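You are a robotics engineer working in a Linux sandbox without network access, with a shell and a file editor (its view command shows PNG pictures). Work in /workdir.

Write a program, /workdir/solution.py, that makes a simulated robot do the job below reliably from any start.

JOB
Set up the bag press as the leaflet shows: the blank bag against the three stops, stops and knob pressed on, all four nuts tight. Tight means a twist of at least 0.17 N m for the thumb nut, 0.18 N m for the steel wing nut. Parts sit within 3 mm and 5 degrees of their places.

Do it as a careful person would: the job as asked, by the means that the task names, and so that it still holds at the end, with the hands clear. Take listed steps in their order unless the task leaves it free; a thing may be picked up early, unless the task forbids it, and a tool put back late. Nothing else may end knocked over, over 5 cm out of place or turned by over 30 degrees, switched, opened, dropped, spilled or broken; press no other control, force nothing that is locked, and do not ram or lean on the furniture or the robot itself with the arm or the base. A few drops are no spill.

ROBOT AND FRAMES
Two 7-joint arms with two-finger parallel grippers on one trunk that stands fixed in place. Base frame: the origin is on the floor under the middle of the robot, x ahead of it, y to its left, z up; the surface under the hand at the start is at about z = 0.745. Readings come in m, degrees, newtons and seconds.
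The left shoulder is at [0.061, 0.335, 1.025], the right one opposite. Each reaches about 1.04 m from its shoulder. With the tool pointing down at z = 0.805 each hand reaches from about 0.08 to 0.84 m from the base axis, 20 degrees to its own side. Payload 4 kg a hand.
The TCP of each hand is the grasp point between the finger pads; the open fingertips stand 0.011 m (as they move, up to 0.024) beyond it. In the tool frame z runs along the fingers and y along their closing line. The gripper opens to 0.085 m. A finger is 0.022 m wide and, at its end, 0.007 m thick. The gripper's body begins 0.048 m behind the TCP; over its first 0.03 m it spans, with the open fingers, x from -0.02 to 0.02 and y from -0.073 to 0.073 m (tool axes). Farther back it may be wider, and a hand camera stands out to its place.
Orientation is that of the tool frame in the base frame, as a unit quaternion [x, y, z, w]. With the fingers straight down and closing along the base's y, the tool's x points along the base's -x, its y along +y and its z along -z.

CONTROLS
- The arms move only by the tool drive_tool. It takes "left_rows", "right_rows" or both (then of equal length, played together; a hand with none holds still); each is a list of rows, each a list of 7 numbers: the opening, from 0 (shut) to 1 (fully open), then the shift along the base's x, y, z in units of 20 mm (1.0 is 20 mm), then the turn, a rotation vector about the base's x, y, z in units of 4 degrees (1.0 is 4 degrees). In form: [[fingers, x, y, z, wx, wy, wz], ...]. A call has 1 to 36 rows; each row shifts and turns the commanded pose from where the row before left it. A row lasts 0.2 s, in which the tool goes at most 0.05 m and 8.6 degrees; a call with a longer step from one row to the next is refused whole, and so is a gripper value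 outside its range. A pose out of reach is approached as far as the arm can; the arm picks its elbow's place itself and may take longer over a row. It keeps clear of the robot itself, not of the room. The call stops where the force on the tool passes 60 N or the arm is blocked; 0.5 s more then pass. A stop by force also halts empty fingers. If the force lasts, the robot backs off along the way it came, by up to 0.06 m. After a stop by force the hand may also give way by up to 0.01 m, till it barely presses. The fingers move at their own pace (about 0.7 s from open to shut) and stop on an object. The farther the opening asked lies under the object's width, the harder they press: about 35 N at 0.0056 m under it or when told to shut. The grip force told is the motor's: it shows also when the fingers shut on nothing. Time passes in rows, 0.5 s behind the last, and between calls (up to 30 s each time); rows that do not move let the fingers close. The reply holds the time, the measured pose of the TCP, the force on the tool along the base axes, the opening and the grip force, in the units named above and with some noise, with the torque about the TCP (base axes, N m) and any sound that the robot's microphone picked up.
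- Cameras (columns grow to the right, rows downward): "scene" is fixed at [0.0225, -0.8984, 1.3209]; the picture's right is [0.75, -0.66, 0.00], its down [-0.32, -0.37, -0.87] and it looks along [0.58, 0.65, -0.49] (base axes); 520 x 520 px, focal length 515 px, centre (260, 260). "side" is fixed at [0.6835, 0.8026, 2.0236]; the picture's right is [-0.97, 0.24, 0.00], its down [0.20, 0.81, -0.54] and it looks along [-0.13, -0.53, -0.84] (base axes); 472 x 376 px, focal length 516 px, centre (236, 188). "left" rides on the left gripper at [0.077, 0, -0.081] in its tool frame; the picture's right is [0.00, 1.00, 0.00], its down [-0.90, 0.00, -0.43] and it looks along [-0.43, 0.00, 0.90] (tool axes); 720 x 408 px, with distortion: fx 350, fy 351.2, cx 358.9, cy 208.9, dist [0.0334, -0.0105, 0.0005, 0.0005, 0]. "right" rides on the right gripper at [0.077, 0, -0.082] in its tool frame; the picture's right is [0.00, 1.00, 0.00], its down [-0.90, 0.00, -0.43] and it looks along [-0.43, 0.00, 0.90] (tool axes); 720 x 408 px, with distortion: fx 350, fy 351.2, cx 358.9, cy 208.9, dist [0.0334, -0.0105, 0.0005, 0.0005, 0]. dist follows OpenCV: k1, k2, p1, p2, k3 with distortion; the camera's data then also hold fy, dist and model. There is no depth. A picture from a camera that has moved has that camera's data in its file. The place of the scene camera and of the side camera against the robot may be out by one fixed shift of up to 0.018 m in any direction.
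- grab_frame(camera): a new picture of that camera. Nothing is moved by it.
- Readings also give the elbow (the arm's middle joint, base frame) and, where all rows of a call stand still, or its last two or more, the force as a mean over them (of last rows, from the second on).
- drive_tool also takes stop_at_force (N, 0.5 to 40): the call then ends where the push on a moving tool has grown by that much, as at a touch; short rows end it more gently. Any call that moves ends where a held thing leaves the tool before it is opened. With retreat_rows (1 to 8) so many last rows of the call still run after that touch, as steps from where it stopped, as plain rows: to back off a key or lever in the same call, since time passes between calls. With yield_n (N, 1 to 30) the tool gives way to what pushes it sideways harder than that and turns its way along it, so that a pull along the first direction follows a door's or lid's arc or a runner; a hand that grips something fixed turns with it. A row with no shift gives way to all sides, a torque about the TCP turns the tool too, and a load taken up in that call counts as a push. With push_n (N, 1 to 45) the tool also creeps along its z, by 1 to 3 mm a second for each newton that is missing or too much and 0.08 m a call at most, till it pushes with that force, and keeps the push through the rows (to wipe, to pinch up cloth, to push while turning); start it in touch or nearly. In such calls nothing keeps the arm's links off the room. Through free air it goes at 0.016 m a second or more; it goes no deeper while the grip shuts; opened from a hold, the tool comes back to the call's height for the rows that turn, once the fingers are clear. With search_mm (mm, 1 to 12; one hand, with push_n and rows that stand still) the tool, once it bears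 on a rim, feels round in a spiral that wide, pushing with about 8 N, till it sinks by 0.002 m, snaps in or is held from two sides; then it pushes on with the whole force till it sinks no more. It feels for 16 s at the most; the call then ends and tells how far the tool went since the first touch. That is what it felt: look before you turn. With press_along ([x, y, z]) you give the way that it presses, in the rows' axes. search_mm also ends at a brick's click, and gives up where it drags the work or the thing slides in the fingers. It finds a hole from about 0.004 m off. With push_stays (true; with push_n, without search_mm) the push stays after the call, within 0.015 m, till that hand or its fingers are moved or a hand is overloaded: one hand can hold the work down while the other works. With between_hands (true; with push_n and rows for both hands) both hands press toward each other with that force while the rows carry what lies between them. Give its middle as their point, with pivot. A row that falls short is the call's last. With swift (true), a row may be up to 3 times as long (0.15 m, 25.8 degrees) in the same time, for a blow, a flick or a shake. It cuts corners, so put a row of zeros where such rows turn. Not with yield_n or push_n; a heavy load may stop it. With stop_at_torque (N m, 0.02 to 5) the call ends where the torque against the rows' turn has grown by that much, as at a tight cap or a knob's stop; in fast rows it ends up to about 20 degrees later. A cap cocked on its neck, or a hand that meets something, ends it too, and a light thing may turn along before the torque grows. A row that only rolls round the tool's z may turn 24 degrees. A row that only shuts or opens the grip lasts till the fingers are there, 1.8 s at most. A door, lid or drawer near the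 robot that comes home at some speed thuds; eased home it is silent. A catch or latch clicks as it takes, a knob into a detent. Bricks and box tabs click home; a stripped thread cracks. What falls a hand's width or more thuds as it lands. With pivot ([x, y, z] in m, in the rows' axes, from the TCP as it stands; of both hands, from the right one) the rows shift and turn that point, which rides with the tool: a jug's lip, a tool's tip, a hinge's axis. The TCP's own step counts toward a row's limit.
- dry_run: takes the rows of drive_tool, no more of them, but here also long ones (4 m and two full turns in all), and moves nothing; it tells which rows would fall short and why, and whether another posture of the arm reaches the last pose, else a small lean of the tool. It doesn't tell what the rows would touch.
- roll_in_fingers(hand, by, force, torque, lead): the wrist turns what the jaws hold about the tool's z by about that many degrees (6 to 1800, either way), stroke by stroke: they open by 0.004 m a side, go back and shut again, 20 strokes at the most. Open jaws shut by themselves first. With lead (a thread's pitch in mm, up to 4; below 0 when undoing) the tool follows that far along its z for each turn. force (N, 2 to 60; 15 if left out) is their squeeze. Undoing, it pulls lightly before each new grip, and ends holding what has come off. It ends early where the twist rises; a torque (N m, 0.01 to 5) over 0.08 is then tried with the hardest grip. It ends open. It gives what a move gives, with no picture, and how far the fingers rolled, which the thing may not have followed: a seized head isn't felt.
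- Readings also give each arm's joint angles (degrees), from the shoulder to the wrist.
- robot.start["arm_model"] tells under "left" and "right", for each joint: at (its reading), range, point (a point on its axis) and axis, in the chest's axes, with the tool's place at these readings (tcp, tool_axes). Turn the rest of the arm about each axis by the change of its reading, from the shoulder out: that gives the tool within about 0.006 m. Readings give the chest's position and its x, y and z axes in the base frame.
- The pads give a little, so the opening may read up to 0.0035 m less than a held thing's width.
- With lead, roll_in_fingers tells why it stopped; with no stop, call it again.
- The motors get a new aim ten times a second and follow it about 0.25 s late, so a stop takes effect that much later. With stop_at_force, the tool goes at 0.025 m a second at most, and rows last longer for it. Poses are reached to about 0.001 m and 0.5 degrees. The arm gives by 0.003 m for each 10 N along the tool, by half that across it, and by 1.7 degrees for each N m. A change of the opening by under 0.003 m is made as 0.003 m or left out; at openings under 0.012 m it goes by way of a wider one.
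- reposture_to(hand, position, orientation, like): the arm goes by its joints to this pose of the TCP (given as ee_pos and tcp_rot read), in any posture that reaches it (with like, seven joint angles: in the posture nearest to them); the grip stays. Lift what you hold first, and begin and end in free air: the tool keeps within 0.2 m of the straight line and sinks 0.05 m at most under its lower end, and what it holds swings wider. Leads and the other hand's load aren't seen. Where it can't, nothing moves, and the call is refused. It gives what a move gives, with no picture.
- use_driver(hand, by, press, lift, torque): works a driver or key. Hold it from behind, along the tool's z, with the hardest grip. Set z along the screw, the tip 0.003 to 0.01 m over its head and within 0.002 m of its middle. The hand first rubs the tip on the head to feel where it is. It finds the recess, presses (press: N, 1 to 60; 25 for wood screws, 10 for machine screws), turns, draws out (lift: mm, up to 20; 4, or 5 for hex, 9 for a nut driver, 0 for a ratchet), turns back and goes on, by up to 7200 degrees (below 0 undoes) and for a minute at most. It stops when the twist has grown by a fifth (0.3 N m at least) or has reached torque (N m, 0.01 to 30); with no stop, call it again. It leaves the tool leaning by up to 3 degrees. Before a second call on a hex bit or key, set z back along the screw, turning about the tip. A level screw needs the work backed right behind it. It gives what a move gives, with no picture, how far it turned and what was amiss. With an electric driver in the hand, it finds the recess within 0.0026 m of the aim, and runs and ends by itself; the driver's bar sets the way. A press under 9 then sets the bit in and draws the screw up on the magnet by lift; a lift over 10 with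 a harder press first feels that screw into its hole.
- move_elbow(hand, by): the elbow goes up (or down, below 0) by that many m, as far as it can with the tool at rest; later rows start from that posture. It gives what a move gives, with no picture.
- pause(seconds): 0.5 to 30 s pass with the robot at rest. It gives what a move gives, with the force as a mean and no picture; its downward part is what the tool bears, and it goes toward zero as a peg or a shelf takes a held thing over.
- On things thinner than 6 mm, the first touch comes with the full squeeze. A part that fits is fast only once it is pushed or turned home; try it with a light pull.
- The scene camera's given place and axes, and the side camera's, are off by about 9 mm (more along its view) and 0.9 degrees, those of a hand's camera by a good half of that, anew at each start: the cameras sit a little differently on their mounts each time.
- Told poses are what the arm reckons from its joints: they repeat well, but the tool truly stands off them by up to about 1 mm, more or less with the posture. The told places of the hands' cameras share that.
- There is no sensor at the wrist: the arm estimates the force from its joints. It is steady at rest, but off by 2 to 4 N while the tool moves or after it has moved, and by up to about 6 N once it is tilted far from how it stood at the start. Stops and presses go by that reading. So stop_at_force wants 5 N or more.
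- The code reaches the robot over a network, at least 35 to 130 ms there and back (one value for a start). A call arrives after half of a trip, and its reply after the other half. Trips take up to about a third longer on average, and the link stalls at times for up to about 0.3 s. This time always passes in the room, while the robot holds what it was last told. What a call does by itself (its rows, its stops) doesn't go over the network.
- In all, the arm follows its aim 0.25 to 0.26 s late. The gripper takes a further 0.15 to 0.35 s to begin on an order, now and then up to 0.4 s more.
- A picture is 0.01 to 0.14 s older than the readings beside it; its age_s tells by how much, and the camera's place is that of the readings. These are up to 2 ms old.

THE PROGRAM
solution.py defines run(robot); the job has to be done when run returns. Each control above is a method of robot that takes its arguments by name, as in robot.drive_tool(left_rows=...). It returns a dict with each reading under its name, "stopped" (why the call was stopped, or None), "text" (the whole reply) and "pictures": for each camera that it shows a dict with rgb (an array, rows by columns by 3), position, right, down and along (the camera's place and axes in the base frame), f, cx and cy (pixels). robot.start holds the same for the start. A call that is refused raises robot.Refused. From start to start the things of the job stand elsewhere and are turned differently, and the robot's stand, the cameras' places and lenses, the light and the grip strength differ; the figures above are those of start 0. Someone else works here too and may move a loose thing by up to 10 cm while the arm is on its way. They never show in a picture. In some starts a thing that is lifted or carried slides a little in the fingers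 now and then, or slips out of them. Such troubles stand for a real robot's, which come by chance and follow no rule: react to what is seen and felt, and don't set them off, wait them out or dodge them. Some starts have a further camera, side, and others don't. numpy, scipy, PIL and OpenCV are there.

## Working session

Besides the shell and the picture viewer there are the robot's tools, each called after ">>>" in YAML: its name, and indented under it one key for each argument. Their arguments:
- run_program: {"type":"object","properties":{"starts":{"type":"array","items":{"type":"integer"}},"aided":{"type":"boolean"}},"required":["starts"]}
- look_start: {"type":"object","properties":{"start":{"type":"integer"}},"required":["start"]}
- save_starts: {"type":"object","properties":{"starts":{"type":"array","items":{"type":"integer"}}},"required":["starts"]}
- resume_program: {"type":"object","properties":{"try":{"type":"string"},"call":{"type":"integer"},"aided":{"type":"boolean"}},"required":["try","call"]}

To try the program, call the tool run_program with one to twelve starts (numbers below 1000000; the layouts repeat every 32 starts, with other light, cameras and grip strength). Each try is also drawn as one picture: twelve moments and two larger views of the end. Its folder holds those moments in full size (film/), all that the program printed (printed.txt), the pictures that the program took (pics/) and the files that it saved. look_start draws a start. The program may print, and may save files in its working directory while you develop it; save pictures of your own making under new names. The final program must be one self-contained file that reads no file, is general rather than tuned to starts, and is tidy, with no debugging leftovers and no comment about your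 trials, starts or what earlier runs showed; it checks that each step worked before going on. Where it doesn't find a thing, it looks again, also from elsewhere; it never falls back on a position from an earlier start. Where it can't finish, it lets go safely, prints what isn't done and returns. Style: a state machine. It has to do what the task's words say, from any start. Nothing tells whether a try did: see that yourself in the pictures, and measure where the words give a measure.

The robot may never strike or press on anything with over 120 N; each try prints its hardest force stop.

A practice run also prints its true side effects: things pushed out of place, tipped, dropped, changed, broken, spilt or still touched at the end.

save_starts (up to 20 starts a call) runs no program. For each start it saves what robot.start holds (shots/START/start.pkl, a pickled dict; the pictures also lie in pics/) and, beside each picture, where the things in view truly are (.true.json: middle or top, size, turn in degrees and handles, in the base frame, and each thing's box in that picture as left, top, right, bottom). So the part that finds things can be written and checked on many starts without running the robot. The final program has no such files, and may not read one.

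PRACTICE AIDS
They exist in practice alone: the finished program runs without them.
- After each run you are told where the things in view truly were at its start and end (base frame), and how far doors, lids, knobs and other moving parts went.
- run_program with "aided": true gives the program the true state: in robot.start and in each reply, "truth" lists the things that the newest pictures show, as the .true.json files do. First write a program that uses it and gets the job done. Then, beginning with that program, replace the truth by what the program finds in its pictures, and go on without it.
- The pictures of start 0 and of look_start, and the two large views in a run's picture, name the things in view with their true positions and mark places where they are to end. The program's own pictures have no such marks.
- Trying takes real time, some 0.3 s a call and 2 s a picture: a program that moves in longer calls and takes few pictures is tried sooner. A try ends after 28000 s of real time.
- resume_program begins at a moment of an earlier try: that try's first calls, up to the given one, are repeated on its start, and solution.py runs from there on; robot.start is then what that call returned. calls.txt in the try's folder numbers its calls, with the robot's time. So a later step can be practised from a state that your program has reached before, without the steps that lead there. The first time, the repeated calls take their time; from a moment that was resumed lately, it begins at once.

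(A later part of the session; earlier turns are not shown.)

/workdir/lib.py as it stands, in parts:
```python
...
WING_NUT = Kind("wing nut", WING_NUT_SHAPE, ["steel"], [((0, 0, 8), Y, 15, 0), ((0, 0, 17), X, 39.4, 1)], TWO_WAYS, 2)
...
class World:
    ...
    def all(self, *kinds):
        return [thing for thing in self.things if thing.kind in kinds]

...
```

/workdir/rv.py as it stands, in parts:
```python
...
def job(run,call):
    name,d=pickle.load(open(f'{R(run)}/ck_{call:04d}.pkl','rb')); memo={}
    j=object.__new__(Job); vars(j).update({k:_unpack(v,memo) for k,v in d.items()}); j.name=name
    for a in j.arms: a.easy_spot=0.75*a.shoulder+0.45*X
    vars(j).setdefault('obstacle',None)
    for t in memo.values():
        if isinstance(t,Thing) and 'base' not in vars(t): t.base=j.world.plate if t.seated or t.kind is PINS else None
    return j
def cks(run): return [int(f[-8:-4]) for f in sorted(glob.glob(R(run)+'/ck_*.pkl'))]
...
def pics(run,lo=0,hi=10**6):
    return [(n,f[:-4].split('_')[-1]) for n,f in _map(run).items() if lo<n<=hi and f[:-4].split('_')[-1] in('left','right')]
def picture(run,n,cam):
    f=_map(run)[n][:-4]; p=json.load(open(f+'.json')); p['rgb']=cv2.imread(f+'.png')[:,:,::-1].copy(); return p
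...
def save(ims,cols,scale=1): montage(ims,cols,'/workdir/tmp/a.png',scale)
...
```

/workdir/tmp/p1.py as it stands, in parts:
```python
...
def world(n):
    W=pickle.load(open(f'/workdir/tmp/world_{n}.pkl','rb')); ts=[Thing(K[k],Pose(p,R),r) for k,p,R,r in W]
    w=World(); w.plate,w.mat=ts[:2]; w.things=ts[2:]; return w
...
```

```bash
cd /workdir; cat src/e_find.py; cat rv.py; cat tmp/q4.py
```

```text
# ---------------------------------------------------------------- finding large things by their outlines

def edge_field(views, chart):
    """The slope field over the chart, averaged over the views."""
    total, count = np.zeros(chart.shape, np.complex64), np.zeros(chart.shape, np.float32)
    fine = Chart(chart.low, chart.high, chart.z, chart.cell / 2)
    for view in views:
        pixels, covered = fine.pixels(view)
        field = slope_field(view.sample(pixels), covered)
        real, imaginary, weight = (cv2.GaussianBlur(a.astype(np.float32), (0, 0), 1)[::2, ::2] for a in (field.real, field.imag, covered))
        total += real + 1j * imaginary
        count += weight
    return total / (count + 0.3)


def outline_candidates(views, shape, resting, height, area, yaws, count):
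    """Poses within the area at which the shape's edges at this height coincide with edges in the pictures."""
    points, tangents = resting(shape.points), shape.tangents @ resting.R.T
    rim = (np.abs(points[:, 2] - height) < 2.5 * MM) & (np.abs(tangents[:, 2]) < 0.2) & ~shape.smooth
    points, tangents = (a[rim, 0] + 1j * a[rim, 1] for a in (points, tangents))
    lengthwise = (tangents ** 2 * np.mean(tangents ** 2).conj()).real >= 0
    weights = np.where(lengthwise, lengthwise.sum(), (~lengthwise).sum()) ** -0.8
    border = int(np.abs(points).max() / area.cell) + 2
    chart = Chart(area.low - border * area.cell, area.high + border * area.cell, area.z + height, area.cell)
    size = [fft.next_fast_len(n) for n in chart.shape]
    spectrum = fft.fft2(edge_field(views, chart), size)
    best, best_yaw = np.zeros(area.shape, np.float32), np.zeros(area.shape)
    for yaw in yaws:
        spin = np.exp(1j * np.radians(yaw))
        cells = points * spin / chart.cell
        template = np.zeros(size, np.complex64)
        np.add.at(template, (np.round(cells.real).astype(int), np.round(cells.imag).astype(int)), weights * (tangents * spin) ** 2)
        match = fft.ifft2(spectrum * fft.fft2(template).conj()).real[border:border + area.shape[0], border:border + area.shape[1]]
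        best_yaw[match > best] = yaw
        best = np.maximum(best, match)
    return [placed(*area.grid[row, column], best_yaw[row, column]) @ resting for row, column in peaks(best, 3, 0)[:count]]


def level_shifts(reach, step):
    steps = np.linspace(-reach, reach, 2 * round(reach / step) + 1)
    return np.stack(np.meshgrid(steps, steps, 0), -1).reshape(-1, 3)


def slid_onto_edges(views, shapes, pose, reach):
    """The pose, slid level to where the shapes' edges are best borne out; parallel edges mislead a plain fit."""
    shifts = level_shifts(reach, max(0.6 * MM, reach / 22))
    merit = -0.04 * np.linalg.norm(shifts, axis=1) / reach
    for shape in shapes:
        good, total = 0.0, 10.0
        for view in views:
            index, points, _, normals = shown_edges(view, shape, pose)
            for few in (slice(first, first + 100) for first in range(0, len(index), 100)):
                slopes = view.sample(view.project(points[few] + shifts[:, None]), view.slopes()) @ (1, 1j)
                good += np.maximum(-(slopes * (normals[few] @ (-1j, 1)) ** 2).real, 0) @ shape.weights[index[few]]
            total += shape.weights[index].sum()
        merit += good / total
    return pose.shifted(shifts[merit.argmax()])


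def centred_on_pins(views, pins, pose):
    """The pose, slid onto these pins, and how well they show: by their tops if those shine, else by their outlines."""
    shifts, shines = level_shifts(2.4 * MM, 0.15 * MM), []
    for view, piece in itertools.product(views, pins.pieces):
        rim = piece[piece[:, 2] == piece[:, 2].max()]
        if view.sees(pose(rim)).all():
            rings = [pose(rim + by * unit(rim - rim.mean(0))) + shifts[:, None] for by in (-0.3 * MM, 0.8 * MM)]
            inner, outer = (np.log(view.sample(view.project(ring)).mean(2) + 20) for ring in rings)
            shines.append(np.tanh((inner - outer) / 0.25).mean(1))
    shine = np.mean(shines or [[0]], 0)
    if shine.max() > 0.7:
        return pose.shifted(shifts[shine.argmax()]), shine.max()
    fits = [fit(views, pins, pose.shifted(shift), (1, 1, 0.02, 0.01, 0.01, 0.01), (2, 2)) for shift in level_shifts(1.5 * MM, 1.5 * MM)]
    return max(((pose, edge_score(views, pins, pose)) for pose in fits), key=lambda pair: pair[1])


def colour_peak(views, tone, chart, size):
    """The middle of the square of this size that shows most of the colour."""
    total, count = np.zeros(chart.shape, np.float32), np.full(chart.shape, 1e-3, np.float32)
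    for view in views:
        pixels, covered = chart.pixels(view)
        total += view.sample(pixels, view.likeness(tone)) * covered
        count += covered
    share = cv2.blur(total / count, (round(size / chart.cell),) * 2, borderType=cv2.BORDER_CONSTANT)
    return chart.grid[np.unravel_index(share.argmax(), share.shape)]


def peaks(image, apart, least):
    """(row, column) of the local maxima, the highest first."""
    found = np.argwhere((image == cv2.dilate(image, np.ones((2 * apart + 1,) * 2, np.uint8))) & (image > least))
    return found[np.argsort(-image[tuple(found.T)])]


# ---------------------------------------------------------------- rating a supposed thing

def facing(view, shape, pose, points, normals):
    """Which of the shape's surface points the view shows well."""
    eye = pose.inv(view.pose.p)
    shown = (unit(eye - points) * normals).sum(1) > 0.3
    shown[shown] = view.sees(pose(points[shown])) & ~shape.hides(points[shown], eye)
    return shown


def colour_score(views, kind, pose):
    """The share of the thing's visible surface that has its colour."""
    likeness = [np.zeros(1)]
    for view in views:
        for tone, points, normals in kind.spots:
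            shown = facing(view, kind.shape, pose, points, normals)
            if shown.any():
                likeness.append(view.sample(view.project(pose(points[shown]))[None], view.likeness(tone))[0])
    return np.concatenate(likeness).mean() / 255


def hole_score(views, shape, pose):
    """From 1 where the holes that should show do so, to -1 where they don't."""
    votes = []
    for view in views:
        for centre, normal, radius in shape.marks:
            if facing(view, shape, pose, centre[None], normal[None])[0]:
                u = unit(np.cross(normal, (0.6, 0.7, 0.4)))
                ring = np.array([turn(normal, a) @ u for a in range(0, 360, 45)]) * radius
                inner, outer = view.sample(view.project(pose(centre + [0.45 * ring, 1.55 * ring]))).sum(2) + 30
                votes.append(2 * ramp(np.median(outer) / inner.mean(), 1.05, 1.35) - 1)
    return sum(votes) / (len(votes) + 1)


def sighting(views, kind, pose):
    """A supposed thing, rated by how well the pictures bear it out: about 1 where it truly is."""
    good, total = edge_support(views, kind.shape, pose)
    thing = Thing(kind, pose, good / (total + 3) + 0.4 * colour_score(views, kind, pose) + 0.15 * hole_score(views, kind.shape, pose))
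    thing.evidence = good
    return thing


# ---------------------------------------------------------------- finding small things by their colour

def colour_patches(views, chart, tones):
    """Places where a patch of a small part's colour, size and crispness shows: (strength, tone, place)."""
    blur = lambda image, size: cv2.GaussianBlur(image, (0, 0), size / chart.cell)
    total, count = np.zeros((len(tones) + 1,) + chart.shape, np.float32), np.full(chart.shape, 1e-3, np.float32)
    for view in views:
        pixels, covered = chart.pixels(view)
        slope = slope_field(view.sample(pixels), covered)
        crispness = blur(np.abs(slope), 9 * MM) - np.hypot(blur(slope.real, 9 * MM), blur(slope.imag, 9 * MM))
        weight = blur(covered.astype(np.float32), 5 * MM) ** 4 * covered * (0.25 / np.linalg.norm(chart.grid - view.pose.p, axis=2)) ** 4
        total += np.array([crispness] + [view.sample(pixels, view.likeness(tone)) / np.float32(255) for tone in tones]) * weight
        count += weight
    crispness, *likenesses = total / count
    found = []
    for tone, likeness in zip(tones, likenesses):
        strength = (blur(likeness, 7 * MM) - blur(likeness, 25 * MM)) * ramp(crispness, 0.05, 0.25)
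        found += [(strength[row, column], tone, chart.grid[row, column])
                  for row, column in peaks(strength, round(0.012 / chart.cell), 0.07)]
    return found


def nearest_views(views, place, count):
    """The nearest few views that show the place and its surroundings."""
    around = place + box(-15, 15, -15, 15, 0, 10) * MM
    showing = ([view for view in views if view.sees(around).mean() > 0.8]
               or [view for view in views if view.sees((around + place) / 2).mean() > 0.6])
    return sorted(showing, key=lambda view: np.linalg.norm(view.pose.p - place))[:count]


def clearest_views(views, shape, pose, count):
    """The few views that show most of the shape from nearest."""
    points = pose(shape.points[::max(1, len(shape.points) // 60)])
    shares = np.array([view.sees(points).mean() for view in views])
    merits = shares / [np.linalg.norm(view.pose.p - pose(shape.centre)) for view in views]
    return [views[i] for i in np.argsort(-merits)[:count] if shares[i] > 0.15]


def silhouette_guesses(views, kind, place, restings):
    """For each way of resting, the turns and places at which the thing best covers its colour in the first view."""
    view = views[0]
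    middle = view.project(place)
    half = int(view.focal[0] * (kind.shape.radius + 4 * MM) / ((place - view.pose.p) @ view.pose.R[:, 2]) * 1.2)
    roam = max(8, half // 2)
    origin = np.round(middle).astype(int) - half
    likeness = (view.likeness(kind.tone) / np.float32(255) - 0.4) * view.open_area
    likeness = cv2.getRectSubPix(likeness, (2 * (half + roam) + 1,) * 2, tuple(origin + half + 0.0))
    guesses = []
    for resting in restings:
        period = 360 // sum(angle_between(same.R @ resting.R[2], resting.R[2]) < 1 for same in kind.same)
        tries = []
        for yaw in range(0, period, 15):
            pose = placed(*place[:2], 0, yaw) @ resting
            mask = view.silhouette(kind.shape, pose, origin, 2 * half + 1)
            _, cover, _, corner = cv2.minMaxLoc(cv2.matchTemplate(likeness, mask, cv2.TM_CCORR))
            centre = pose(kind.shape.centre)
            moved = view.on_level(view.project(centre) + corner - roam, centre[2])[0]
            tries.append((cover, pose.shifted(moved - centre)))
        covers = np.array([cover for cover, _ in tries])
        local = np.flatnonzero((covers >= np.roll(covers, 1)) & (covers >= np.roll(covers, -1)))
        guesses += [tries[i] for i in sorted(local, key=lambda i: -covers[i])[:4]]
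    return sorted(guesses, key=lambda guess: -guess[0])
"""reload a dev run: job at a checkpoint, views at calls"""
import sys,os,glob,json,pickle,re
import lib; from lib import *
from dev import montage
_KINDS={k.name:k for k in list(vars(lib).values()) if isinstance(k,Kind)}
_CLS={c.__name__:c for c in (Pose,Thing,World,Arm,Step,Transfer)}
def _unpack(o,memo):
    if isinstance(o,tuple) and o and isinstance(o[0],str) and o[0]=='@kind': return _KINDS[o[1]]
    if isinstance(o,dict) and '@cls' in o:
        if id(o) not in memo:
            x=memo[id(o)]=object.__new__(_CLS[o['@cls']]); vars(x).update({k:_unpack(v,memo) for k,v in o.items() if k!='@cls'})
            if isinstance(x,Thing): x.shape=x.kind.shape
        return memo[id(o)]
    if isinstance(o,(list,tuple)): return type(o)(_unpack(v,memo) for v in o)
    return o
def R(run): return run if '/' in run else '/workdir/runs/'+run
def job(run,call):
    name,d=pickle.load(open(f'{R(run)}/ck_{call:04d}.pkl','rb')); memo={}
    j=object.__new__(Job); vars(j).update({k:_unpack(v,memo) for k,v in d.items()}); j.name=name
    for a in j.arms: a.easy_spot=0.75*a.shoulder+0.45*X
    vars(j).setdefault('obstacle',None)
    for t in memo.values():
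        if isinstance(t,Thing) and 'base' not in vars(t): t.base=j.world.plate if t.seated or t.kind is PINS else None
    return j
def cks(run): return [int(f[-8:-4]) for f in sorted(glob.glob(R(run)+'/ck_*.pkl'))]
import functools
@functools.cache
def _map(run):
    calls=[int(l.split()[0]) for l in open(R(run)+'/calls.txt') if 'grab_frame' in l]
    fs=sorted(glob.glob(R(run)+'/pics/*.png'),key=lambda f:int(os.path.basename(f).split('_')[0]))
    fs=[f for f in fs if not os.path.basename(f).startswith('000_')]
    return dict(zip(calls[len(calls)-len(fs):],fs))
def pics(run,lo=0,hi=10**6):
    return [(n,f[:-4].split('_')[-1]) for n,f in _map(run).items() if lo<n<=hi and f[:-4].split('_')[-1] in('left','right')]
def picture(run,n,cam):
    f=_map(run)[n][:-4]; p=json.load(open(f+'.json')); p['rgb']=cv2.imread(f+'.png')[:,:,::-1].copy(); return p
def view(j,run,n,cam,opening=None):
    a=[a for a in j.arms if a.side==cam][0]; return a.view(picture(run,n,cam),opening)
def states(run):
    out=[]
    for l in open(R(run)+'/log.txt'):
        m=re.match(r'(\w+) (.*?) ?#(\d+) t(\d+) v(\d+)',l)
        if m: out.append((m[1],m[2],int(m[3])))
    return out
def draw(view,pairs,s=400,pad=12,gain=1.0,dots=True):
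    uv=view.project(pairs[0][1](pairs[0][0].corners)); lo=np.maximum(uv.min(0)-pad,0).astype(int); hi=np.minimum(uv.max(0)+pad,view.size).astype(int)
    if (hi<=lo+2).any(): return np.zeros((10,10,3),np.uint8)
    if s>20: s=s/max(hi-lo)
    im=cv2.resize(cv2.convertScaleAbs(view.rgb[lo[1]:hi[1],lo[0]:hi[0],::-1],alpha=gain),None,fx=s,fy=s,interpolation=cv2.INTER_CUBIC)
    for (sh,po),c in zip(pairs*dots,[(255,0,255),(0,255,255),(0,0,255)]*9):
        for p in shown_edges(view,sh,po)[2]: cv2.circle(im,tuple(np.round(((p-lo+0.5)*s-0.5)*8).astype(int)),8,c,-1,cv2.LINE_AA,3)
    return im
def save(ims,cols,scale=1): montage(ims,cols,'/workdir/tmp/a.png',scale)
np.set_printoptions(precision=2,suppress=True,linewidth=200)
def tune(build,th,insts,passes=3,fixed=(),rng=(1.2,0.6,0.3)):
    """insts: (views,pose,slack,axes)"""
    th=dict(th)
    for it in range(passes):
        sh=build(**th)
        insts=[(V,fit(V,sh,p,sl,(6,4,3,2,2) if it==0 else (3,2,2),ax),sl,ax) for V,p,sl,ax in insts]
        for k in th:
            if k in fixed: continue
            ds=np.linspace(-1,1,7)*rng[min(it,len(rng)-1)]; sc=[]
            for d in ds:
                s=build(**{**th,k:th[k]+d}); sc.append(sum(edge_score(V,s,p) for V,p,_,_ in insts))
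            th[k]=round(th[k]+ds[np.argmax(sc)],2)
        print({k:float(v) for k,v in th.items()},round(max(sc)/len(insts),3))
    return build(**th),insts
def instances(runs,kindname,which=('carry','inspect','check')):
    out=[]
    for run in runs:
        S=states(run); C=cks(run)
        for i,(st,kind,n) in enumerate(S[:-1]):
            if kind!=kindname or st not in which or n>3000: continue
            if st=='carry':
                j=job(run,n); v=view(j,run,*pics(run,n)[0]); out.append(([v],v.hand@j.thing.in_hand,(1.5,.3,1.5,.3,1,.3),v.hand.R))
            elif st=='check':
                j=job(run,n); V=[view(j,run,*p,0.085) for p in pics(run,n,S[i+1][2])]
                if V: out.append((j.world.dress(V,j.thing),j.thing.pose,(3,3,2,.5,.5,3),np.eye(3)))
            elif S[i+1][0]=='plan':
                c=[x for x in S[i:i+4] if x[0]=='carry']
                if c:
                    j=job(run,c[0][2]); V=[view(j,run,*p,0.085) for p in pics(run,n,S[i+1][2])]
                    out.append((j.world.dress(V,j.thing),j.thing.pose,(3,3,2,.5,.5,3),np.eye(3)))
    return out
from rv import *
fs=sorted(glob.glob('/workdir/runs/045_start285/v*.jpg'))
ims=[]
for f in fs:
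    im=cv2.imread(f)
    ims.append(cv2.resize(im[130:330,230:430],None,fx=2,fy=2,interpolation=cv2.INTER_CUBIC) if 'scene' in f else im[8:,160:560])
save(ims[::2]+ims[1::2],4,0.85)
```

View /workdir/runs/053_start320/film.png

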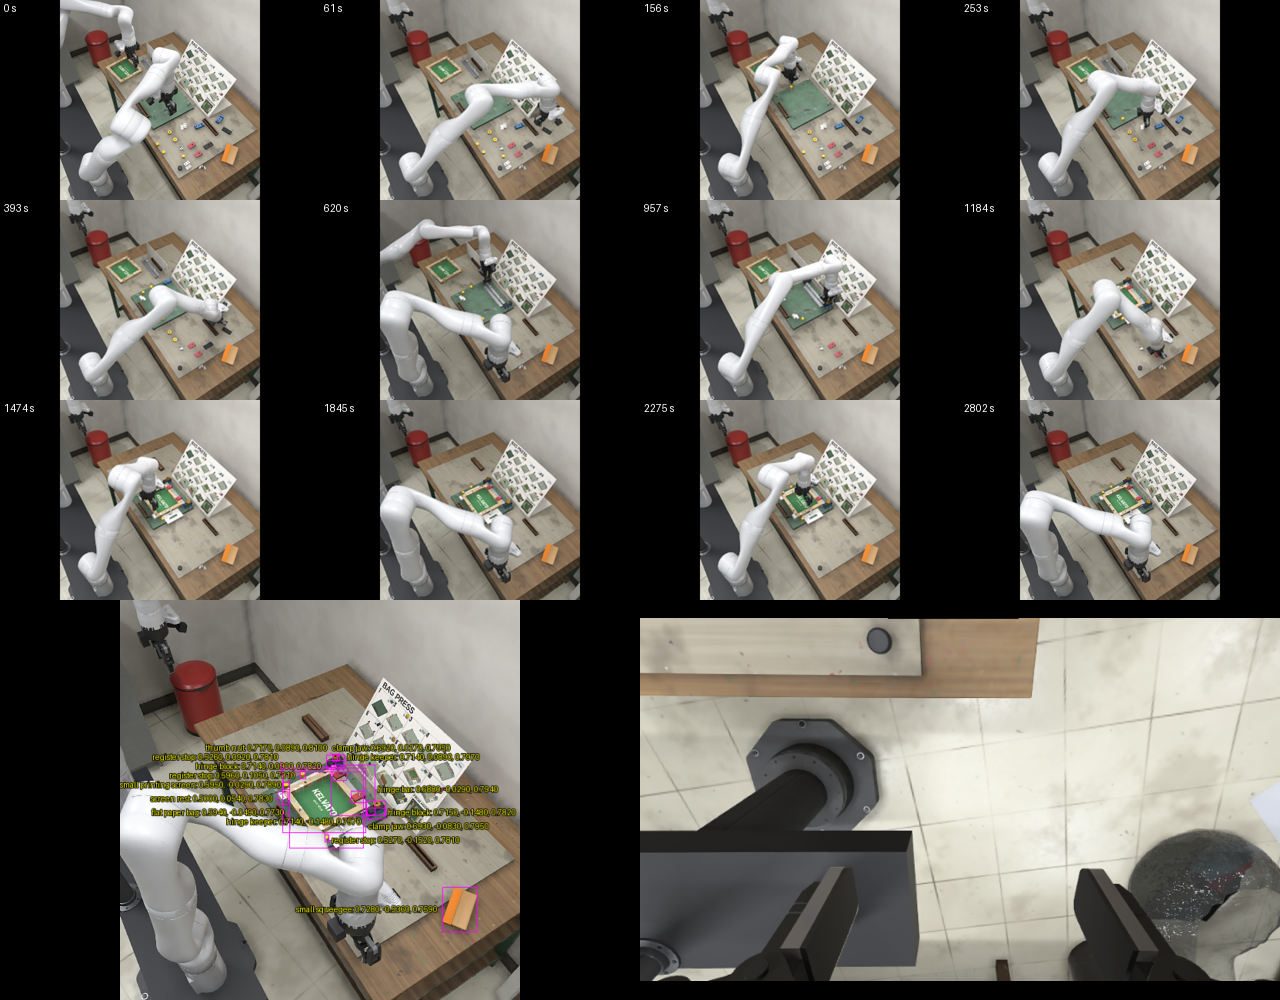

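```bash
cd /workdir; cat > tmp/q4.py <<'E'
from rv import *
ims=[]
for run,lo,hi in (('053_start320',660,680),('053_start332',776,796)):
    j=job(run,[c for c in cks(run) if c>=lo][0])
    t=[t for t in j.world.all(WING_NUT) if not t.base]
    print(run,[(x.place,x.rating) for x in t],pics(run,lo,hi))
    P=pics(run,lo,hi)
    for n,cam in [P[0],P[1],P[4],P[5]]:
        ims.append(picture(run,n,cam)['rgb'][:,:,::-1])
save(ims,2,0.9)
E
./py tmp/q4.py
```

```text
053_start320 [(array([ 0.56, -0.51,  0.75]), np.float64(1.2161198290007804)), (array([ 0.52, -0.37,  0.77]), np.float64(1.2179357289588635))] [(665, 'right'), (667, 'right'), (669, 'right'), (671, 'right'), (673, 'right'), (675, 'right'), (677, 'right'), (679, 'right')]
053_start332 [(array([ 0.54, -0.49,  0.76]), 0.0)] [(778, 'right'), (780, 'right'), (782, 'right'), (784, 'right'), (786, 'right'), (788, 'right'), (790, 'right'), (792, 'right'), (794, 'right'), (796, 'right')]
```

View /workdir/tmp/a.png

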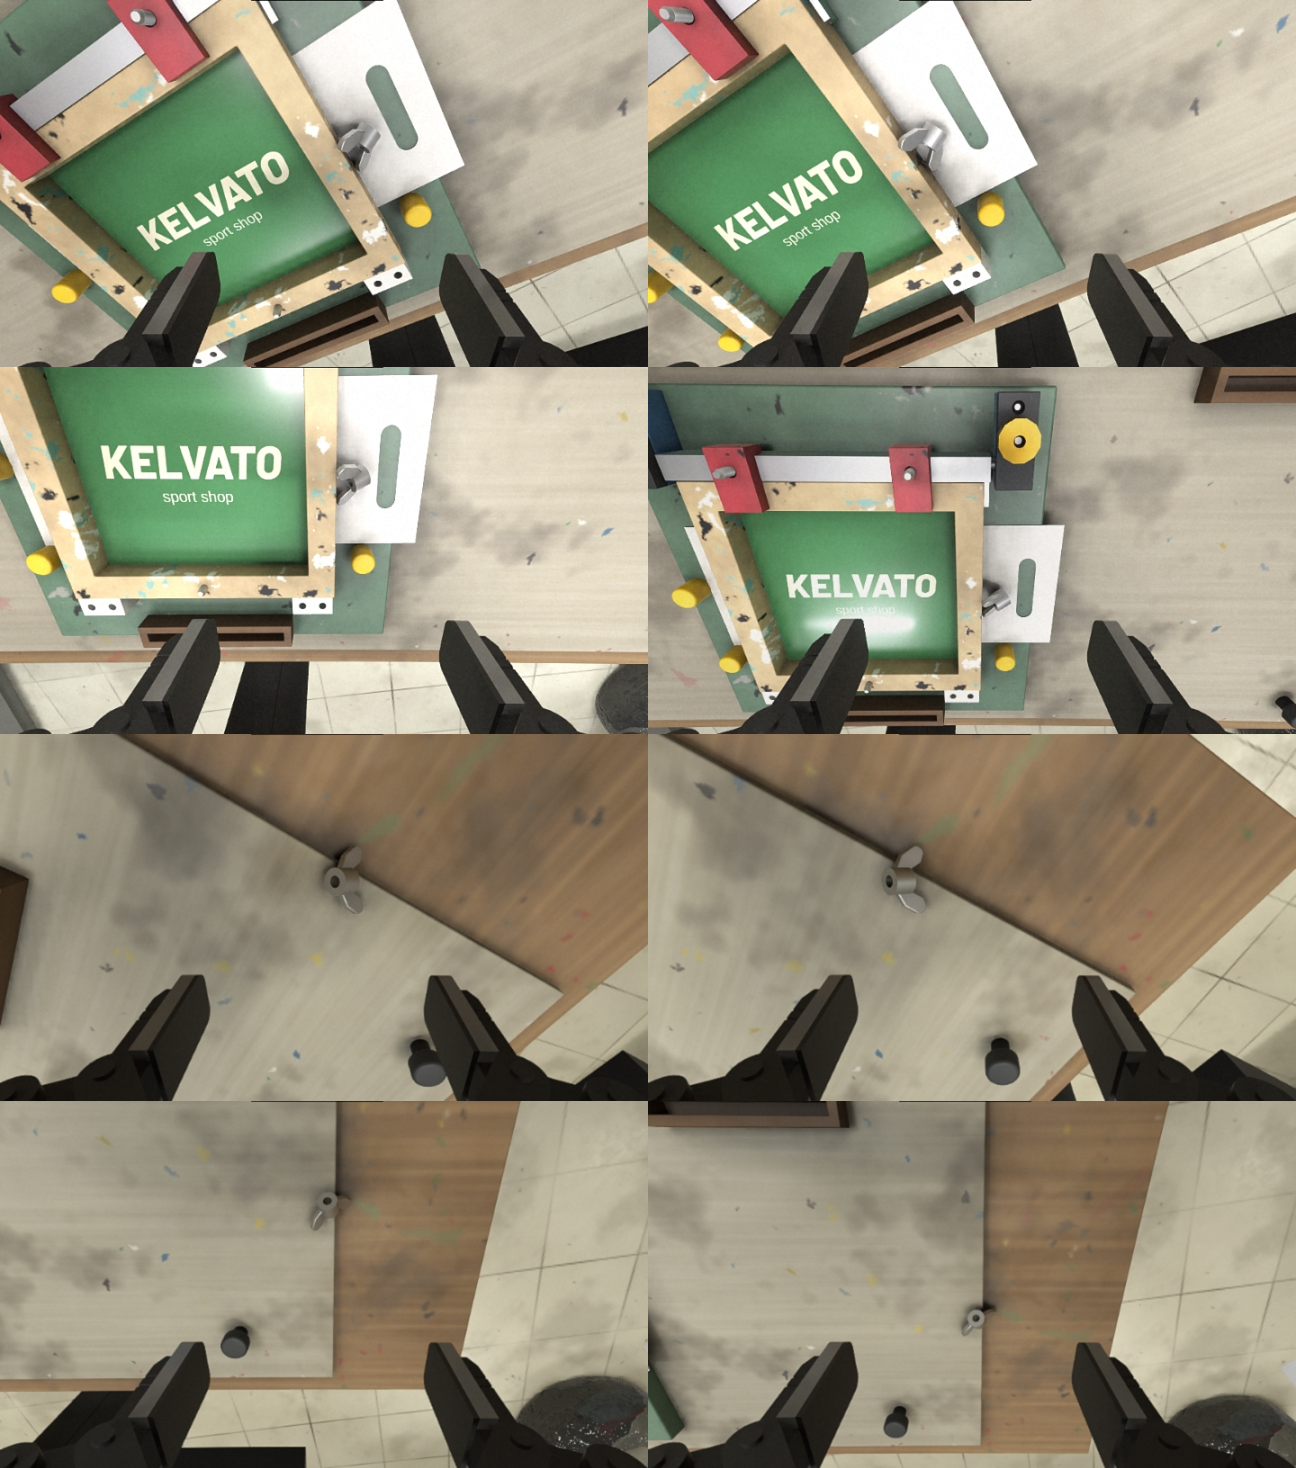

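```bash
cd /workdir; sed -n 95,425p src/a_geom.py
```

```text
    return Pose((x, y, z), turn(Z, yaw))


# ---------------------------------------------------------------- shapes

def box(x0, x1, y0, y1, z0, z1):
    return np.array(list(itertools.product((x0, x1), (y0, y1), (z0, z1))), float)


def lathe(profile, at=(0, 0), sides=24, axes=(0, 1, 2)):
    """Corners of a turned body; the profile lists (radius, height)."""
    a = (np.arange(sides) + 0.5) * 2 * np.pi / sides
    points = np.zeros((len(profile) * sides, 3))
    points[:, axes] = np.vstack([np.c_[at[0] + r * np.cos(a), at[1] + r * np.sin(a), np.full(sides, h)]
                                 for r, h in profile])
    return points


def slab(outline, y0, y1):
    """Corners of a plate whose outline is drawn in x and z."""
    return np.array([(x, y, z) for x, z in outline for y in (y0, y1)], float)


def disc(centre, normal, radius):
    return np.array(centre, float) * MM, np.array(normal, float), radius * MM


class Shape:
    """A union of convex pieces (corners in mm) whose edges are rounded by the fillet, with round marks on its faces."""

    def __init__(self, pieces, marks=(), step=1.5, fillet=0.0):
        self.pieces = [np.asarray(p) * MM for p in pieces]
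        self.marks, self.fillet = marks, fillet * MM
        self.corners = np.vstack(self.pieces)
        self.centre = (self.corners.min(0) + self.corners.max(0)) / 2
        self.radius = np.linalg.norm(self.corners - self.centre, axis=1).max()
        self.boxes = np.array([np.c_[p.min(0), p.max(0)].ravel() for p in self.pieces])
        hulls = [ConvexHull(p) for p in self.pieces]
        self.planes = [np.unique(h.equations.round(7), axis=0) for h in hulls]
        rows = [row for h in hulls for row in self._creases(h, step * MM)]
        rows = np.array(rows)
        rows = rows[self._is_crease(rows[:, :3], rows[:, 3:6], rows[:, 6:9])]
        rings = [row for mark in marks for row in self._ring(*mark)]
        self.is_mark = np.arange(len(rows) + len(rings)) >= len(rows)
        rows = np.vstack([rows] + rings)
        self.points, self.tangents, self.n1, self.n2 = (rows[:, i:i + 3] for i in (0, 3, 6, 9))
        self.weights = rows[:, 12] / (step * MM)
        self.smooth = ((self.n1 * self.n2).sum(1) > np.cos(np.radians(35))) & ~self.is_mark

    @staticmethod
    def _creases(hull, step):
        for i, (face, neighbours) in enumerate(zip(hull.simplices, hull.neighbors)):
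            for k, j in enumerate(neighbours):
                n1, n2 = hull.equations[i, :3], hull.equations[j, :3]
                if j > i and n1 @ n2 < 0.9999:
                    a, b = hull.points[np.delete(face, k)]
                    length = np.linalg.norm(b - a)
                    count = max(1, round(length / step))
                    for s in (np.arange(count) + 0.5) / count:
                        yield np.r_[a + s * (b - a), (b - a) / length, n1, n2, length / count]

    def _is_crease(self, points, tangents, normals):
        """Drops edges that are buried, or are mere seams between two pieces."""
        across = np.cross(tangents, normals)
        filled = np.zeros(len(points))
        for a in np.radians(np.arange(7.5, 360, 15)):
            filled += self.contains(points + 0.1 * MM * (np.cos(a) * normals + np.sin(a) * across))
        owners = sum((points @ p[:, :3].T + p[:, 3]).max(1) < 0.02 * MM for p in self.planes)
        return (owners == 1) | ((filled != 12) & (filled != 24))

    @staticmethod
    def _ring(centre, normal, radius):
        u = unit(np.cross(normal, (0.6, 0.7, 0.4)))
        v = np.cross(normal, u)
        for a in np.arange(16) * np.pi / 8:
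            out = np.cos(a) * u + np.sin(a) * v
            yield np.r_[centre + radius * out, np.cross(normal, out), normal, normal, 1.5 * MM]

    def gaps(self, points):
        """About how far the points lie outside; below zero inside."""
        return np.min([(points @ p[:, :3].T + p[:, 3]).max(1) for p in self.planes], 0)

    def contains(self, points, margin=0.0):
        return self.gaps(points) < margin

    def hides(self, points, eye, margin=-0.05 * MM):
        """Which of the points this shape hides from the eye (both in its own frame)."""
        hidden = np.zeros(len(points), bool)
        for p in self.planes:
            here = points @ p[:, :3].T + p[:, 3] - margin
            rate = p[:, :3] @ eye + p[:, 3] - margin - here
            t = -here / np.where(np.abs(rate) < 1e-12, 1e-12, rate)
            enter = np.where(rate < 0, t, 0).max(1)
            leave = np.where(rate >= 0, t, 1).min(1)
            hidden |= np.maximum(enter, 0) < np.minimum(leave, 1)
        return hidden

    def visible(self, eye):
        """The edge points that show as edges from the eye: their indices, and where on the fillet they show."""
        sight = unit(eye - self.points)
        a, b = (sight * self.n1).sum(1), (sight * self.n2).sum(1)
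        shown = np.flatnonzero(np.where(self.smooth, a * b < 0, np.maximum(a, b) > np.where(self.is_mark, 0.3, 0.02)))
        shown = shown[~self.hides(self.points[shown], eye)]
        n1, n2, a, b = self.n1[shown], self.n2[shown], a[shown, None], b[shown, None]
        outward = unit(np.where(a * b < 0, np.abs(b) * n1 + np.abs(a) * n2, n1 + n2))
        return shown, self.points[shown] + self.fillet * (outward - (n1 + n2) / (1 + (n1 * n2).sum(1, keepdims=True)))


# ---------------------------------------------------------------- pictures

EDGE_CONTRAST = 0.06


def slope_field(image, covered):
    """Edge strength from 0 to 1, with twice the edge's direction as its phase."""
    image = np.log(image.astype(np.float32) + 20)
    square = -((cv2.Sobel(image, -1, 0, 1, scale=0.25) + 1j * cv2.Sobel(image, -1, 1, 0, scale=0.25)) ** 2).mean(2)
    return square / (np.abs(square) + (2 * EDGE_CONTRAST) ** 2) * cv2.erode(covered.astype(np.float32), np.ones((3, 3)))


class View:
    """A picture with its camera; `mount` corrects the camera's told place and `grey` its colour cast."""

    def __init__(self, picture, mount=Pose(), grey=np.ones(3)):
        axes = np.array([picture["right"], picture["down"], picture["along"]], float).T
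        self.told = Pose(picture["position"], Rotation.from_matrix(axes).as_matrix())
        self.pose = self.told @ mount
        self.rgb = np.ascontiguousarray(picture["rgb"])
        self.focal = np.array([picture["f"], picture.get("fy", picture["f"])])
        self.middle = np.array([picture["cx"], picture["cy"]])
        self.dist = np.array(picture.get("dist", np.zeros(5)), float)
        self.size = np.array(self.rgb.shape[1::-1])
        self.smooth = cv2.GaussianBlur(self.rgb.astype(np.float32), (0, 0), 0.7)
        self.grey = grey
        self.blockers, self.surfaces, self.tones = [], (), {}
        self.slopes = functools.cache(self._slopes)

    def _slopes(self):
        field = slope_field(self.smooth, np.ones(self.rgb.shape[:2]))
        return np.dstack([field.real, field.imag]).astype(np.float32)

    def project(self, points):
        local = (np.asarray(points, float) - self.pose.p) @ self.pose.R
        depth = np.maximum(local[..., 2], 1e-3)
        x, y = np.clip(local[..., 0] / depth, -2, 2), np.clip(local[..., 1] / depth, -2, 2)
        k1, k2, p1, p2, _ = self.dist
        r2 = np.minimum(x * x + y * y, 3)
        gain = 1 + k1 * r2 + k2 * r2 * r2
        return np.stack([x * gain + 2 * p1 * x * y + p2 * (r2 + 2 * x * x),
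                         y * gain + 2 * p2 * x * y + p1 * (r2 + 2 * y * y)], -1) * self.focal + self.middle

    def normalised(self, pixels):
        K = np.array([[self.focal[0], 0, self.middle[0]], [0, self.focal[1], self.middle[1]], [0, 0, 1]])
        return cv2.undistortPoints(np.array(pixels, float).reshape(-1, 1, 2), K, self.dist).reshape(-1, 2)

    def on_level(self, pixels, z):
        n = self.normalised(pixels)
        rays = np.c_[n, np.ones(len(n))] @ self.pose.R.T
        return self.pose.p + rays * ((z - self.pose.p[2]) / np.minimum(rays[:, 2], -1e-3))[:, None]

    def within(self, pixels, border=3):
        return ((pixels > border) & (pixels < self.size - 1 - border)).all(-1)

    def among(self, things, surfaces=()):
        """The same view, knowing that these things may stand in the way, and of these surfaces: (thing, height on it)."""
        view = copy.copy(self)
        view.blockers, view.surfaces = self.blockers + [(thing.shape, thing.pose, -0.3 * MM) for thing in things], surfaces
        view.__dict__.pop("ground", None)
        view.__dict__.pop("open_area", None)
        return view

    def hidden(self, points):
        hidden = np.zeros(len(points), bool)
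        sight = unit(points - self.pose.p)
        for shape, pose, margin in self.blockers:
            offset = pose(shape.centre) - self.pose.p
            near = np.flatnonzero(offset @ offset - (sight @ offset) ** 2 < (shape.radius + MM) ** 2)
            if len(near):
                back = pose.inv
                hidden[near] |= shape.hides(back(points[near]), back(self.pose.p), margin)
        return hidden

    def sees(self, points, border=3):
        """Which points lie in the picture and behind none of the known things in the way."""
        return self.within(self.project(points), border) & ~self.hidden(points)

    def ground(self):
        """For every fourth pixel: where its ray meets the bench or a surface, and the number of that surface."""
        grid = np.stack(np.meshgrid(*(np.arange(1.5, n, 4) for n in self.size)), -1)
        points = self.on_level(grid.reshape(-1, 2), BENCH_LEVEL + 7 * MM)
        rays, numbers = points - self.pose.p, np.zeros(len(points), int)
        for number, (thing, height) in enumerate(self.surfaces, 1):
            hits = self.pose.p + rays * (thing.pose.p[2] + height - self.pose.p[2]) / (BENCH_LEVEL + 7 * MM - self.pose.p[2])
            met = thing.shape.contains(thing.pose.inv(hits) * (1, 1, 0) + (height - 0.1 * MM) * Z)
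            points[met], numbers[met] = hits[met], number
        return points, numbers.reshape(grid.shape[:2])

    def open_area(self):
        """The pixels in which no known thing covers the ground."""
        points, surface = self.ground
        covered = cv2.dilate(self.hidden(points + 3 * MM * Z).reshape(surface.shape).astype(np.uint8), np.ones((3, 3), np.uint8))
        return 1 - cv2.resize(covered, tuple(self.size), interpolation=cv2.INTER_NEAREST)

    def sample(self, pixels, image=None):
        pixels = pixels.astype(np.float32)
        return cv2.remap(self.smooth if image is None else image, pixels[..., 0], pixels[..., 1],
                         cv2.INTER_LINEAR, borderMode=cv2.BORDER_REPLICATE)

    def surroundings(self):
        """The colour of the bare surface round each pixel: a median over the surface that the pixel shows."""
        small, surface = cv2.resize(self.rgb, tuple(self.size // 4), interpolation=cv2.INTER_AREA), self.ground[1]
        neutral = (np.indices(surface.shape).sum(0) % 2 * 255).astype(np.uint8)[..., None]
        around = small.copy()
        for number in np.unique(surface):
            counted = (surface == number) & (self.open_area[::4, ::4] > 0)
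            around[surface == number] = cv2.medianBlur(np.where(counted[..., None], small, neutral), 31)[surface == number]
        return cv2.resize(around, tuple(self.size), interpolation=cv2.INTER_NEAREST)

    def likeness(self, tone):
        """How much each pixel looks like this colour, from 0 to 255; near full brightness all colours pale."""
        if len(self.surfaces) not in self.tones:
            r, g, b = (self.smooth / self.grey + 6).astype(np.float32).transpose(2, 0, 1)
            top, low = np.maximum(np.maximum(r, g), b), np.minimum(np.minimum(r, g), b)
            around = (self.surroundings() / self.grey + 6).astype(np.float32)
            lift = top / around.max(2)
            plain = ramp(low / top, 0.74, 0.86)
            paler = ramp(low / top - around.min(2) / around.max(2), 0.08, 0.18)
            cooler = ramp(b / r * around[..., 0] / around[..., 2], 1.035, 1.09)
            greenness = 2 * around[..., 1] / (around[..., 0] + around[..., 2])
            less_green = ramp(greenness, 1.03, 1.06) * ramp(greenness - 2 * g / (r + b), 0.035, 0.075)
            neutral = np.maximum(np.maximum(paler, cooler), less_green)
            white = plain * np.maximum(ramp(lift, 1.15, 1.35), neutral * ramp(lift, 0.75, 1))
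            shade = (r + g + b) / around.sum(2)
            black = ramp(low / top, 0.62, 0.76) * np.maximum(ramp(shade, 0.75, 0.55), neutral * ramp(shade - 0.4 * less_green, 1, 0.85))
            rg, gb, rb = np.array([r - g, g - b, r - b]) / top * (1 + 0.7 * ramp(top, 220, 255))
            tones = dict(
                yellow=ramp(np.minimum(rb, gb), 0.3, 0.42),
                orange=ramp(rb, 0.58, 0.7) * ramp(rg, 0.2, 0.3) * ramp(gb, 0.1, 0.2),
                red=ramp(rg, 0.27, 0.38) * ramp(gb, 0.2, 0.1),
                green=ramp(-rg, 0.08, 0.18),
                blue=ramp(-rb, 0.16, 0.3) * ramp(-gb, 0.02, 0.1),
                wood=ramp(rb, 0.12, 0.24) * ramp(rg, 0.02, 0.08),
                steel=np.maximum(np.maximum(white, plain * neutral), 0.5 * black), black=black, white=white, plain=plain)
            self.tones[len(self.surfaces)] = {name: (255 * share).astype(np.uint8) for name, share in tones.items()}
        return self.tones[len(self.surfaces)][tone]

    def silhouette(self, shape, pose, origin, size):
        mask = np.zeros((size, size), np.float32)
        for piece in shape.pieces:
            pixels = np.round((self.project(pose(piece)) - origin) * 8).astype(np.int32)
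            cv2.fillConvexPoly(mask, cv2.convexHull(pixels), 1, cv2.LINE_8, 3)
        return mask


# ---------------------------------------------------------------- fitting shapes to edges

def shown_edges(view, shape, pose):
    """The shape's visible edge points: indices, places, pixels and normals in the picture."""
    index, points = shape.visible(pose.inv(view.pose.p))
    seen = view.sees(pose(points))
    index, points = index[seen], pose(points[seen])
    pixels = view.project(points)
    along = unit(view.project(points + 0.1 * MM * shape.tangents[index] @ pose.R.T) - pixels)
    return index, points, pixels, along[:, ::-1] * (1, -1)


def edge_offsets(view, pixels, normals, reach):
    """Looks across each expected edge: how far off the real one lies, and its contrast."""
    steps = np.arange(-reach - 1.5, reach + 1.6, 0.5)
    line = pixels[:, None] + steps[:, None] * normals[:, None]
    along = (normals[:, ::-1] * (1, -1))[:, None]
    profile = sum(view.sample(line + k * along) for k in (-1, 0, 1)) / 3
    slope = np.linalg.norm(profile[:, 2:] - profile[:, :-2], axis=2) / np.sqrt(3)
    slope /= profile.mean((1, 2))[:, None] + 20
    steps = steps[2:-2]
    before, mid, after = slope[:, :-2], slope[:, 1:-1], slope[:, 2:]
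    merit = mid / (mid + EDGE_CONTRAST) * np.exp(-0.5 * (steps / reach) ** 2) * ((mid >= before) & (mid > after))
    row, best = np.arange(len(mid)), merit.argmax(1)
    before, mid, after = before[row, best], mid[row, best], after[row, best]
    fine = 0.25 * (after - before) / np.maximum(2 * mid - before - after, 1e-6)
    return steps[best] + np.clip(fine, -0.25, 0.25), mid * (merit[row, best] > 0)


def edge_support(views, shape, pose):
    """How much of the shape's edges the pictures bear out, and how much of them they should show."""
    good = total = 0.0
    for view in views:
        index, _, pixels, normals = shown_edges(view, shape, pose)
        if len(index):
            offset, contrast = edge_offsets(view, pixels, normals, 2)
            merit = contrast ** 2 / (contrast ** 2 + (0.5 * EDGE_CONTRAST) ** 2) * np.exp(-0.5 * (offset / 0.8) ** 2)
            good += merit @ shape.weights[index]
            total += shape.weights[index].sum()
    return good, total


def edge_score(views, shape, pose):
    good, total = edge_support(views, shape, pose)
    return good / (total + 3)


def fit(views, shape, pose, slack, reaches=(6, 4, 3, 2, 2), axes=np.eye(3), anchor=None):
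    """Moves the shape onto the edges in the pictures.

    `slack` tells how far it may stray from the anchor: mm along the three axes, degrees about them.
    """
    anchor = anchor or pose
    stiffness = 1 / (np.array(slack, float) * np.r_[[MM] * 3, [np.pi / 180] * 3]) ** 2
    for reach in reaches:
        centre = pose(shape.centre)
        rates, offsets, weights = [], [], []
        for view in views:
            index, points, pixels, normals = shown_edges(view, shape, pose)
            if len(index):
                offset, contrast = edge_offsets(view, pixels, normals, reach)
                rate = np.stack([((view.project(points + 1e-5 * a) - pixels) * normals).sum(1) for a in np.eye(3)], 1) / 1e-5
                rates.append(np.c_[rate @ axes, np.cross(points - centre, rate) @ axes])
                offsets.append(offset)
                weights.append(shape.weights[index] * contrast ** 2 / (contrast ** 2 + EDGE_CONTRAST ** 2))
        if not rates:
            break
        J, offset, weight = np.vstack(rates), np.concatenate(offsets), np.concatenate(weights)
        strayed = np.r_[(centre - anchor(shape.centre)) @ axes, np.radians(rotation_vector(pose.R @ anchor.R.T)) @ axes]
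        step = np.zeros(6)
        for scale in reach * np.array([0.7, 0.4, 0.25, 0.25]):
            w = weight / (1 + ((offset - J @ step) / scale) ** 2) ** 2
            step = np.linalg.solve(J.T @ (J * w[:, None]) + np.diag(stiffness), J.T @ (w * offset) - stiffness * strayed)
        pose = pose.turned(Rotation.from_rotvec(axes @ step[3:]).as_matrix(), centre).shifted(axes @ step[:3])
    return pose
```

```bash
cd /workdir; cat src/b_things.py; grep -n -A14 "def wing" src/b_shapes.py; grep -n "WING" src/b_shapes.py
```

```text
# ---------------------------------------------------------------- kinds of things

ROUND = [placed(yaw=yaw) for yaw in range(0, 360, 15)]
TWO_WAYS = [Pose(), placed(yaw=180)]


class Kind:
    """A kind of thing: its shape, its pieces' colours, and the motions that leave it the same.

    A pinch is a way to grip it: the middle between the pads, the closing line, the width (mm) and a cost.
    The fingers may take it askew by one of its skews; it then swings square to them as it is lifted.
    """

    def __init__(self, name, shape, tones, pinches=(), same=(Pose(),), count=1, skews=(0,)):
        self.name, self.shape, self.pinches, self.same, self.count, self.skews = name, shape, pinches, same, count, skews
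        self.tone = tones[0]
        self.spots = [(tone, *self._face_spots(piece))
                      for tone, piece in zip(itertools.chain(tones, itertools.repeat(tones[-1])), shape.pieces) if tone]

    def _face_spots(self, piece):
        """Points spread over a piece's bare faces, with their normals."""
        hull, random = ConvexHull(piece), np.random.default_rng(0)
        a, b, c = piece[hull.simplices].transpose(1, 0, 2)
        area = np.linalg.norm(np.cross(b - a, c - a), axis=1)
        face = random.choice(len(area), int(np.clip(area.sum() / (8 * MM) ** 2, 6, 80)), p=area / area.sum())
        points = np.einsum("nk,nkd->nd", random.dirichlet((1, 1, 1), len(face)), piece[hull.simplices[face]])
        normals = hull.equations[face, :3]
        bare = ~self.shape.contains(points + 0.2 * MM * normals)
        for centre, _, radius in self.shape.marks:
            bare &= np.linalg.norm(points - centre, axis=1) > radius + MM
        return points[bare], normals[bare]

    def lying(self, downs, apart):
        """It on the level z = 0 with its middle over the origin, once for each distinct one of its own directions down."""
        found = []
        for down in downs:
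            if all(angle_between(same.R @ down, -pose.R[2]) > apart for same in self.same for pose in found):
                R = Rotation.align_vectors([-Z], [down])[0].as_matrix()
                found.append(Pose(np.r_[-(R @ self.shape.centre)[:2], -(self.shape.corners @ R[2]).min()], R))
        return found

    def restings(self):
        """The ways in which it stays lying on a level surface; upright comes first."""
        low, high = self.shape.corners.min(0), self.shape.corners.max(0)
        inside = low + (high - low) * np.random.default_rng(0).random((4000, 3))
        corners = self.shape.corners - inside[self.shape.contains(inside)].mean(0)
        downs = []
        for *down, height in sorted(np.unique(ConvexHull(corners).equations.round(6), axis=0), key=lambda plane: plane[2]):
            foot = self.lying([np.array(down)], 0)[0].R @ corners[corners @ down + height > -0.05 * MM].T
            if ConvexHull(foot[:2].T, qhull_options="QJ").equations[:, 2].max() < 0.03 * height:
                downs.append(np.array(down))
        return self.lying(downs, 9)

    def holds(self):
        return Grasps(self, False)

    def takes(self):
        return Grasps(self, True) if any(self.skews) else self.holds

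    def leanings(self):
        """All the other ways in which it may lie when something props it up."""
        return self.lying(unit(np.random.default_rng(0).normal(size=(300, 3))), 24)


class Grasps:
    """All poses of the tool, in a thing's frame, at which the fingers hold one of its pinches, or else take it."""

    def __init__(self, kind, taking):
        found = []
        for middle, axis, width, cost in kind.pinches:
            across, middle = Z if axis[2] == 0 else np.cross(axis, X), np.array(middle) * MM
            for side, angle, depth in itertools.product((1, -1), range(0, 360, 5), (0, 2.5, 5, 8, 11)):
                along = turn(axis, angle) @ -across
                tool = Pose(middle + (depth * MM - fingertip(width * MM)) * along, np.c_[np.cross(side * axis, along), side * axis, along])
                if box_gaps(tool.inv(kind.shape.points[::2]), hand_boxes((width + 4) * MM)).min() > 1.2 * MM:
                    for skew in kind.skews:
                        pose = tool.turned(turn(tool.R[:, 0], skew * taking), middle)
                        found.append((pose.p, pose.R, (width + abs(skew * taking) / 3) * MM, cost + 1.2 * ((depth - 9) / 9) ** 2 + abs(skew) / 6))
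        self.p, self.R, self.width, self.cost = map(np.array, zip(*found))

    def __getitem__(self, index):
        return Pose(self.p[index], self.R[index])

    def at(self, poses):
        """The tool's places and rotations, by grasp and by pose of the thing."""
        p, R = np.array([pose.p for pose in poses]), np.array([pose.R for pose in poses])
        return p + np.einsum("sij,gj->gsi", R, self.p), R @ self.R[:, None]


class Thing:
    def __init__(self, kind, pose, rating=0.0):
        self.kind, self.shape, self.pose, self.rating = kind, kind.shape, pose, rating
        self.base = self.in_hand = None
        self.evidence, self.troubles = 0.0, 0

    @property
    def place(self):
        return self.pose(self.shape.centre)

    @property
    def telling_line(self):
        """The line of sight that shows how it lies: the two ends of a stop differ only by a hole, and the bag is thin."""
        return self.pose.R[:, 2] if self.kind in (STOP, BAG) else Z


PLATE = Kind("plate", PLATE_SHAPE, ["green", "wood"])
PINS = Kind("plate's pins", PINS_SHAPE, [None])
MAT = Kind("mat", MAT_SHAPE, ["plain"])
LEAFLET = Kind("leaflet", LEAFLET_SHAPE, ["plain"])
EASEL = Kind("leaflet's easel", EASEL_SHAPE, [None])
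HOLDER = Kind("holder", HOLDER_SHAPE, ["wood"])
BAG_STAND = Kind("bag's stand", BAG_STAND_SHAPE, ["wood"])
STOP = Kind("stop", STOP_SHAPE, ["yellow"], [((0, 0, 10), X, 18, 0)], ROUND, 3)
REST = Kind("rest", REST_SHAPE, ["white"], [((0, 0, 13), X, 32, 0), ((0, 0, 13), Y, 16, 0.2), ((0, 0, 11), Z, 22, 0.5)], count=2)
BLOCK = Kind("hinge block", BLOCK_SHAPE, ["blue"],
             [((0, 6, 12), X, 24, 0), ((0, -2.5, 12), Y, 56, 0.6), ((0, 7, 10.5), Z, 21, 0.5)], count=2)
BAR = Kind("hinge bar", BAR_SHAPE, ["plain"], [((0, 8, 14), Y, 16, 0), ((0, 8, 11), Z, 22, 0.5)], skews=(0, -6, 6, -12, 12, -16, 16))
KEEPER = Kind("keeper", KEEPER_SHAPE, ["black"],
              [((0, 7, 4.5), X, 24, 0), ((0, -12, 4.5), X, 24, 0.5), ((0, -3, 4.5), Y, 56, 0.6), ((0, -3, 4.5), Z, 9, 0.5)],
              [Pose(), Pose((0, 0, 9 * MM), turn(Y, 180))], 2)
THUMB_NUT = Kind("thumb nut", THUMB_NUT_SHAPE, ["yellow"], [((0, 0, 10.6), X, 23.4, 0)], ROUND, 2)
BAG = Kind("bag", BAG_SHAPE, ["plain"], [((x, 47, 0.5), Z, 4, abs(x) / 150) for x in (-80, -40, 0, 40)], skews=(0, -4, 4, -8, 8))
SCREEN = Kind("screen", SCREEN_SHAPE, ["wood"] * 4 + ["green", None],
              [((-90, 0, 12), X, 20, 0), ((90, 0, 12), X, 20, 0), ((0, 85, 12), Y, 20, 0.3)])
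JAW = Kind("jaw", JAW_SHAPE, ["red"],
           [((0, -2, 4.2), X, 24, 0), ((0, 3, -0.5), X, 24, 1.5), ((0, -6, 4.2), Y, 40, 0.6), ((0, -10, 4.2), Z, 8.3, 0.5)], count=2)
WING_NUT = Kind("wing nut", WING_NUT_SHAPE, ["steel"], [((0, 0, 8), Y, 15, 0), ((0, 0, 17), X, 39.4, 1)], TWO_WAYS, 2)
KNOB = Kind("knob", KNOB_SHAPE, ["black"], [((0, 0, 19), X, 24, 0)], ROUND)
SQUEEGEE = Kind("squeegee", SQUEEGEE_SHAPE, ["wood", "orange"],
                [((0, 0, 55), Y, 17.2, 0), ((40, 0, 50), Y, 17.2, 0.7), ((25, 0, 32.8), Z, 65.6, 0.5)], TWO_WAYS)
SMALL_KINDS = [STOP, REST, BLOCK, KEEPER, THUMB_NUT, JAW, WING_NUT, KNOB]
LOOSE_KINDS = [BAG, SCREEN, SQUEEGEE, HOLDER, BAR] + SMALL_KINDS


def lookalikes(tone):
    return [kind for kind in SMALL_KINDS if kind.tone == tone or {kind.tone, tone} == {"white", "steel"}]
32:WING = [(6, 3.9), (14.5, 8.6), (19.7, 18), (17, 23), (10, 21), (5.7, 12)]
45:WING_NUT_SHAPE = Shape([lathe([(7.5, 0), (7.5, 12)]), slab(WING, -1.7, 1.7), slab([(-x, z) for x, z in WING], -1.7, 1.7)],
```

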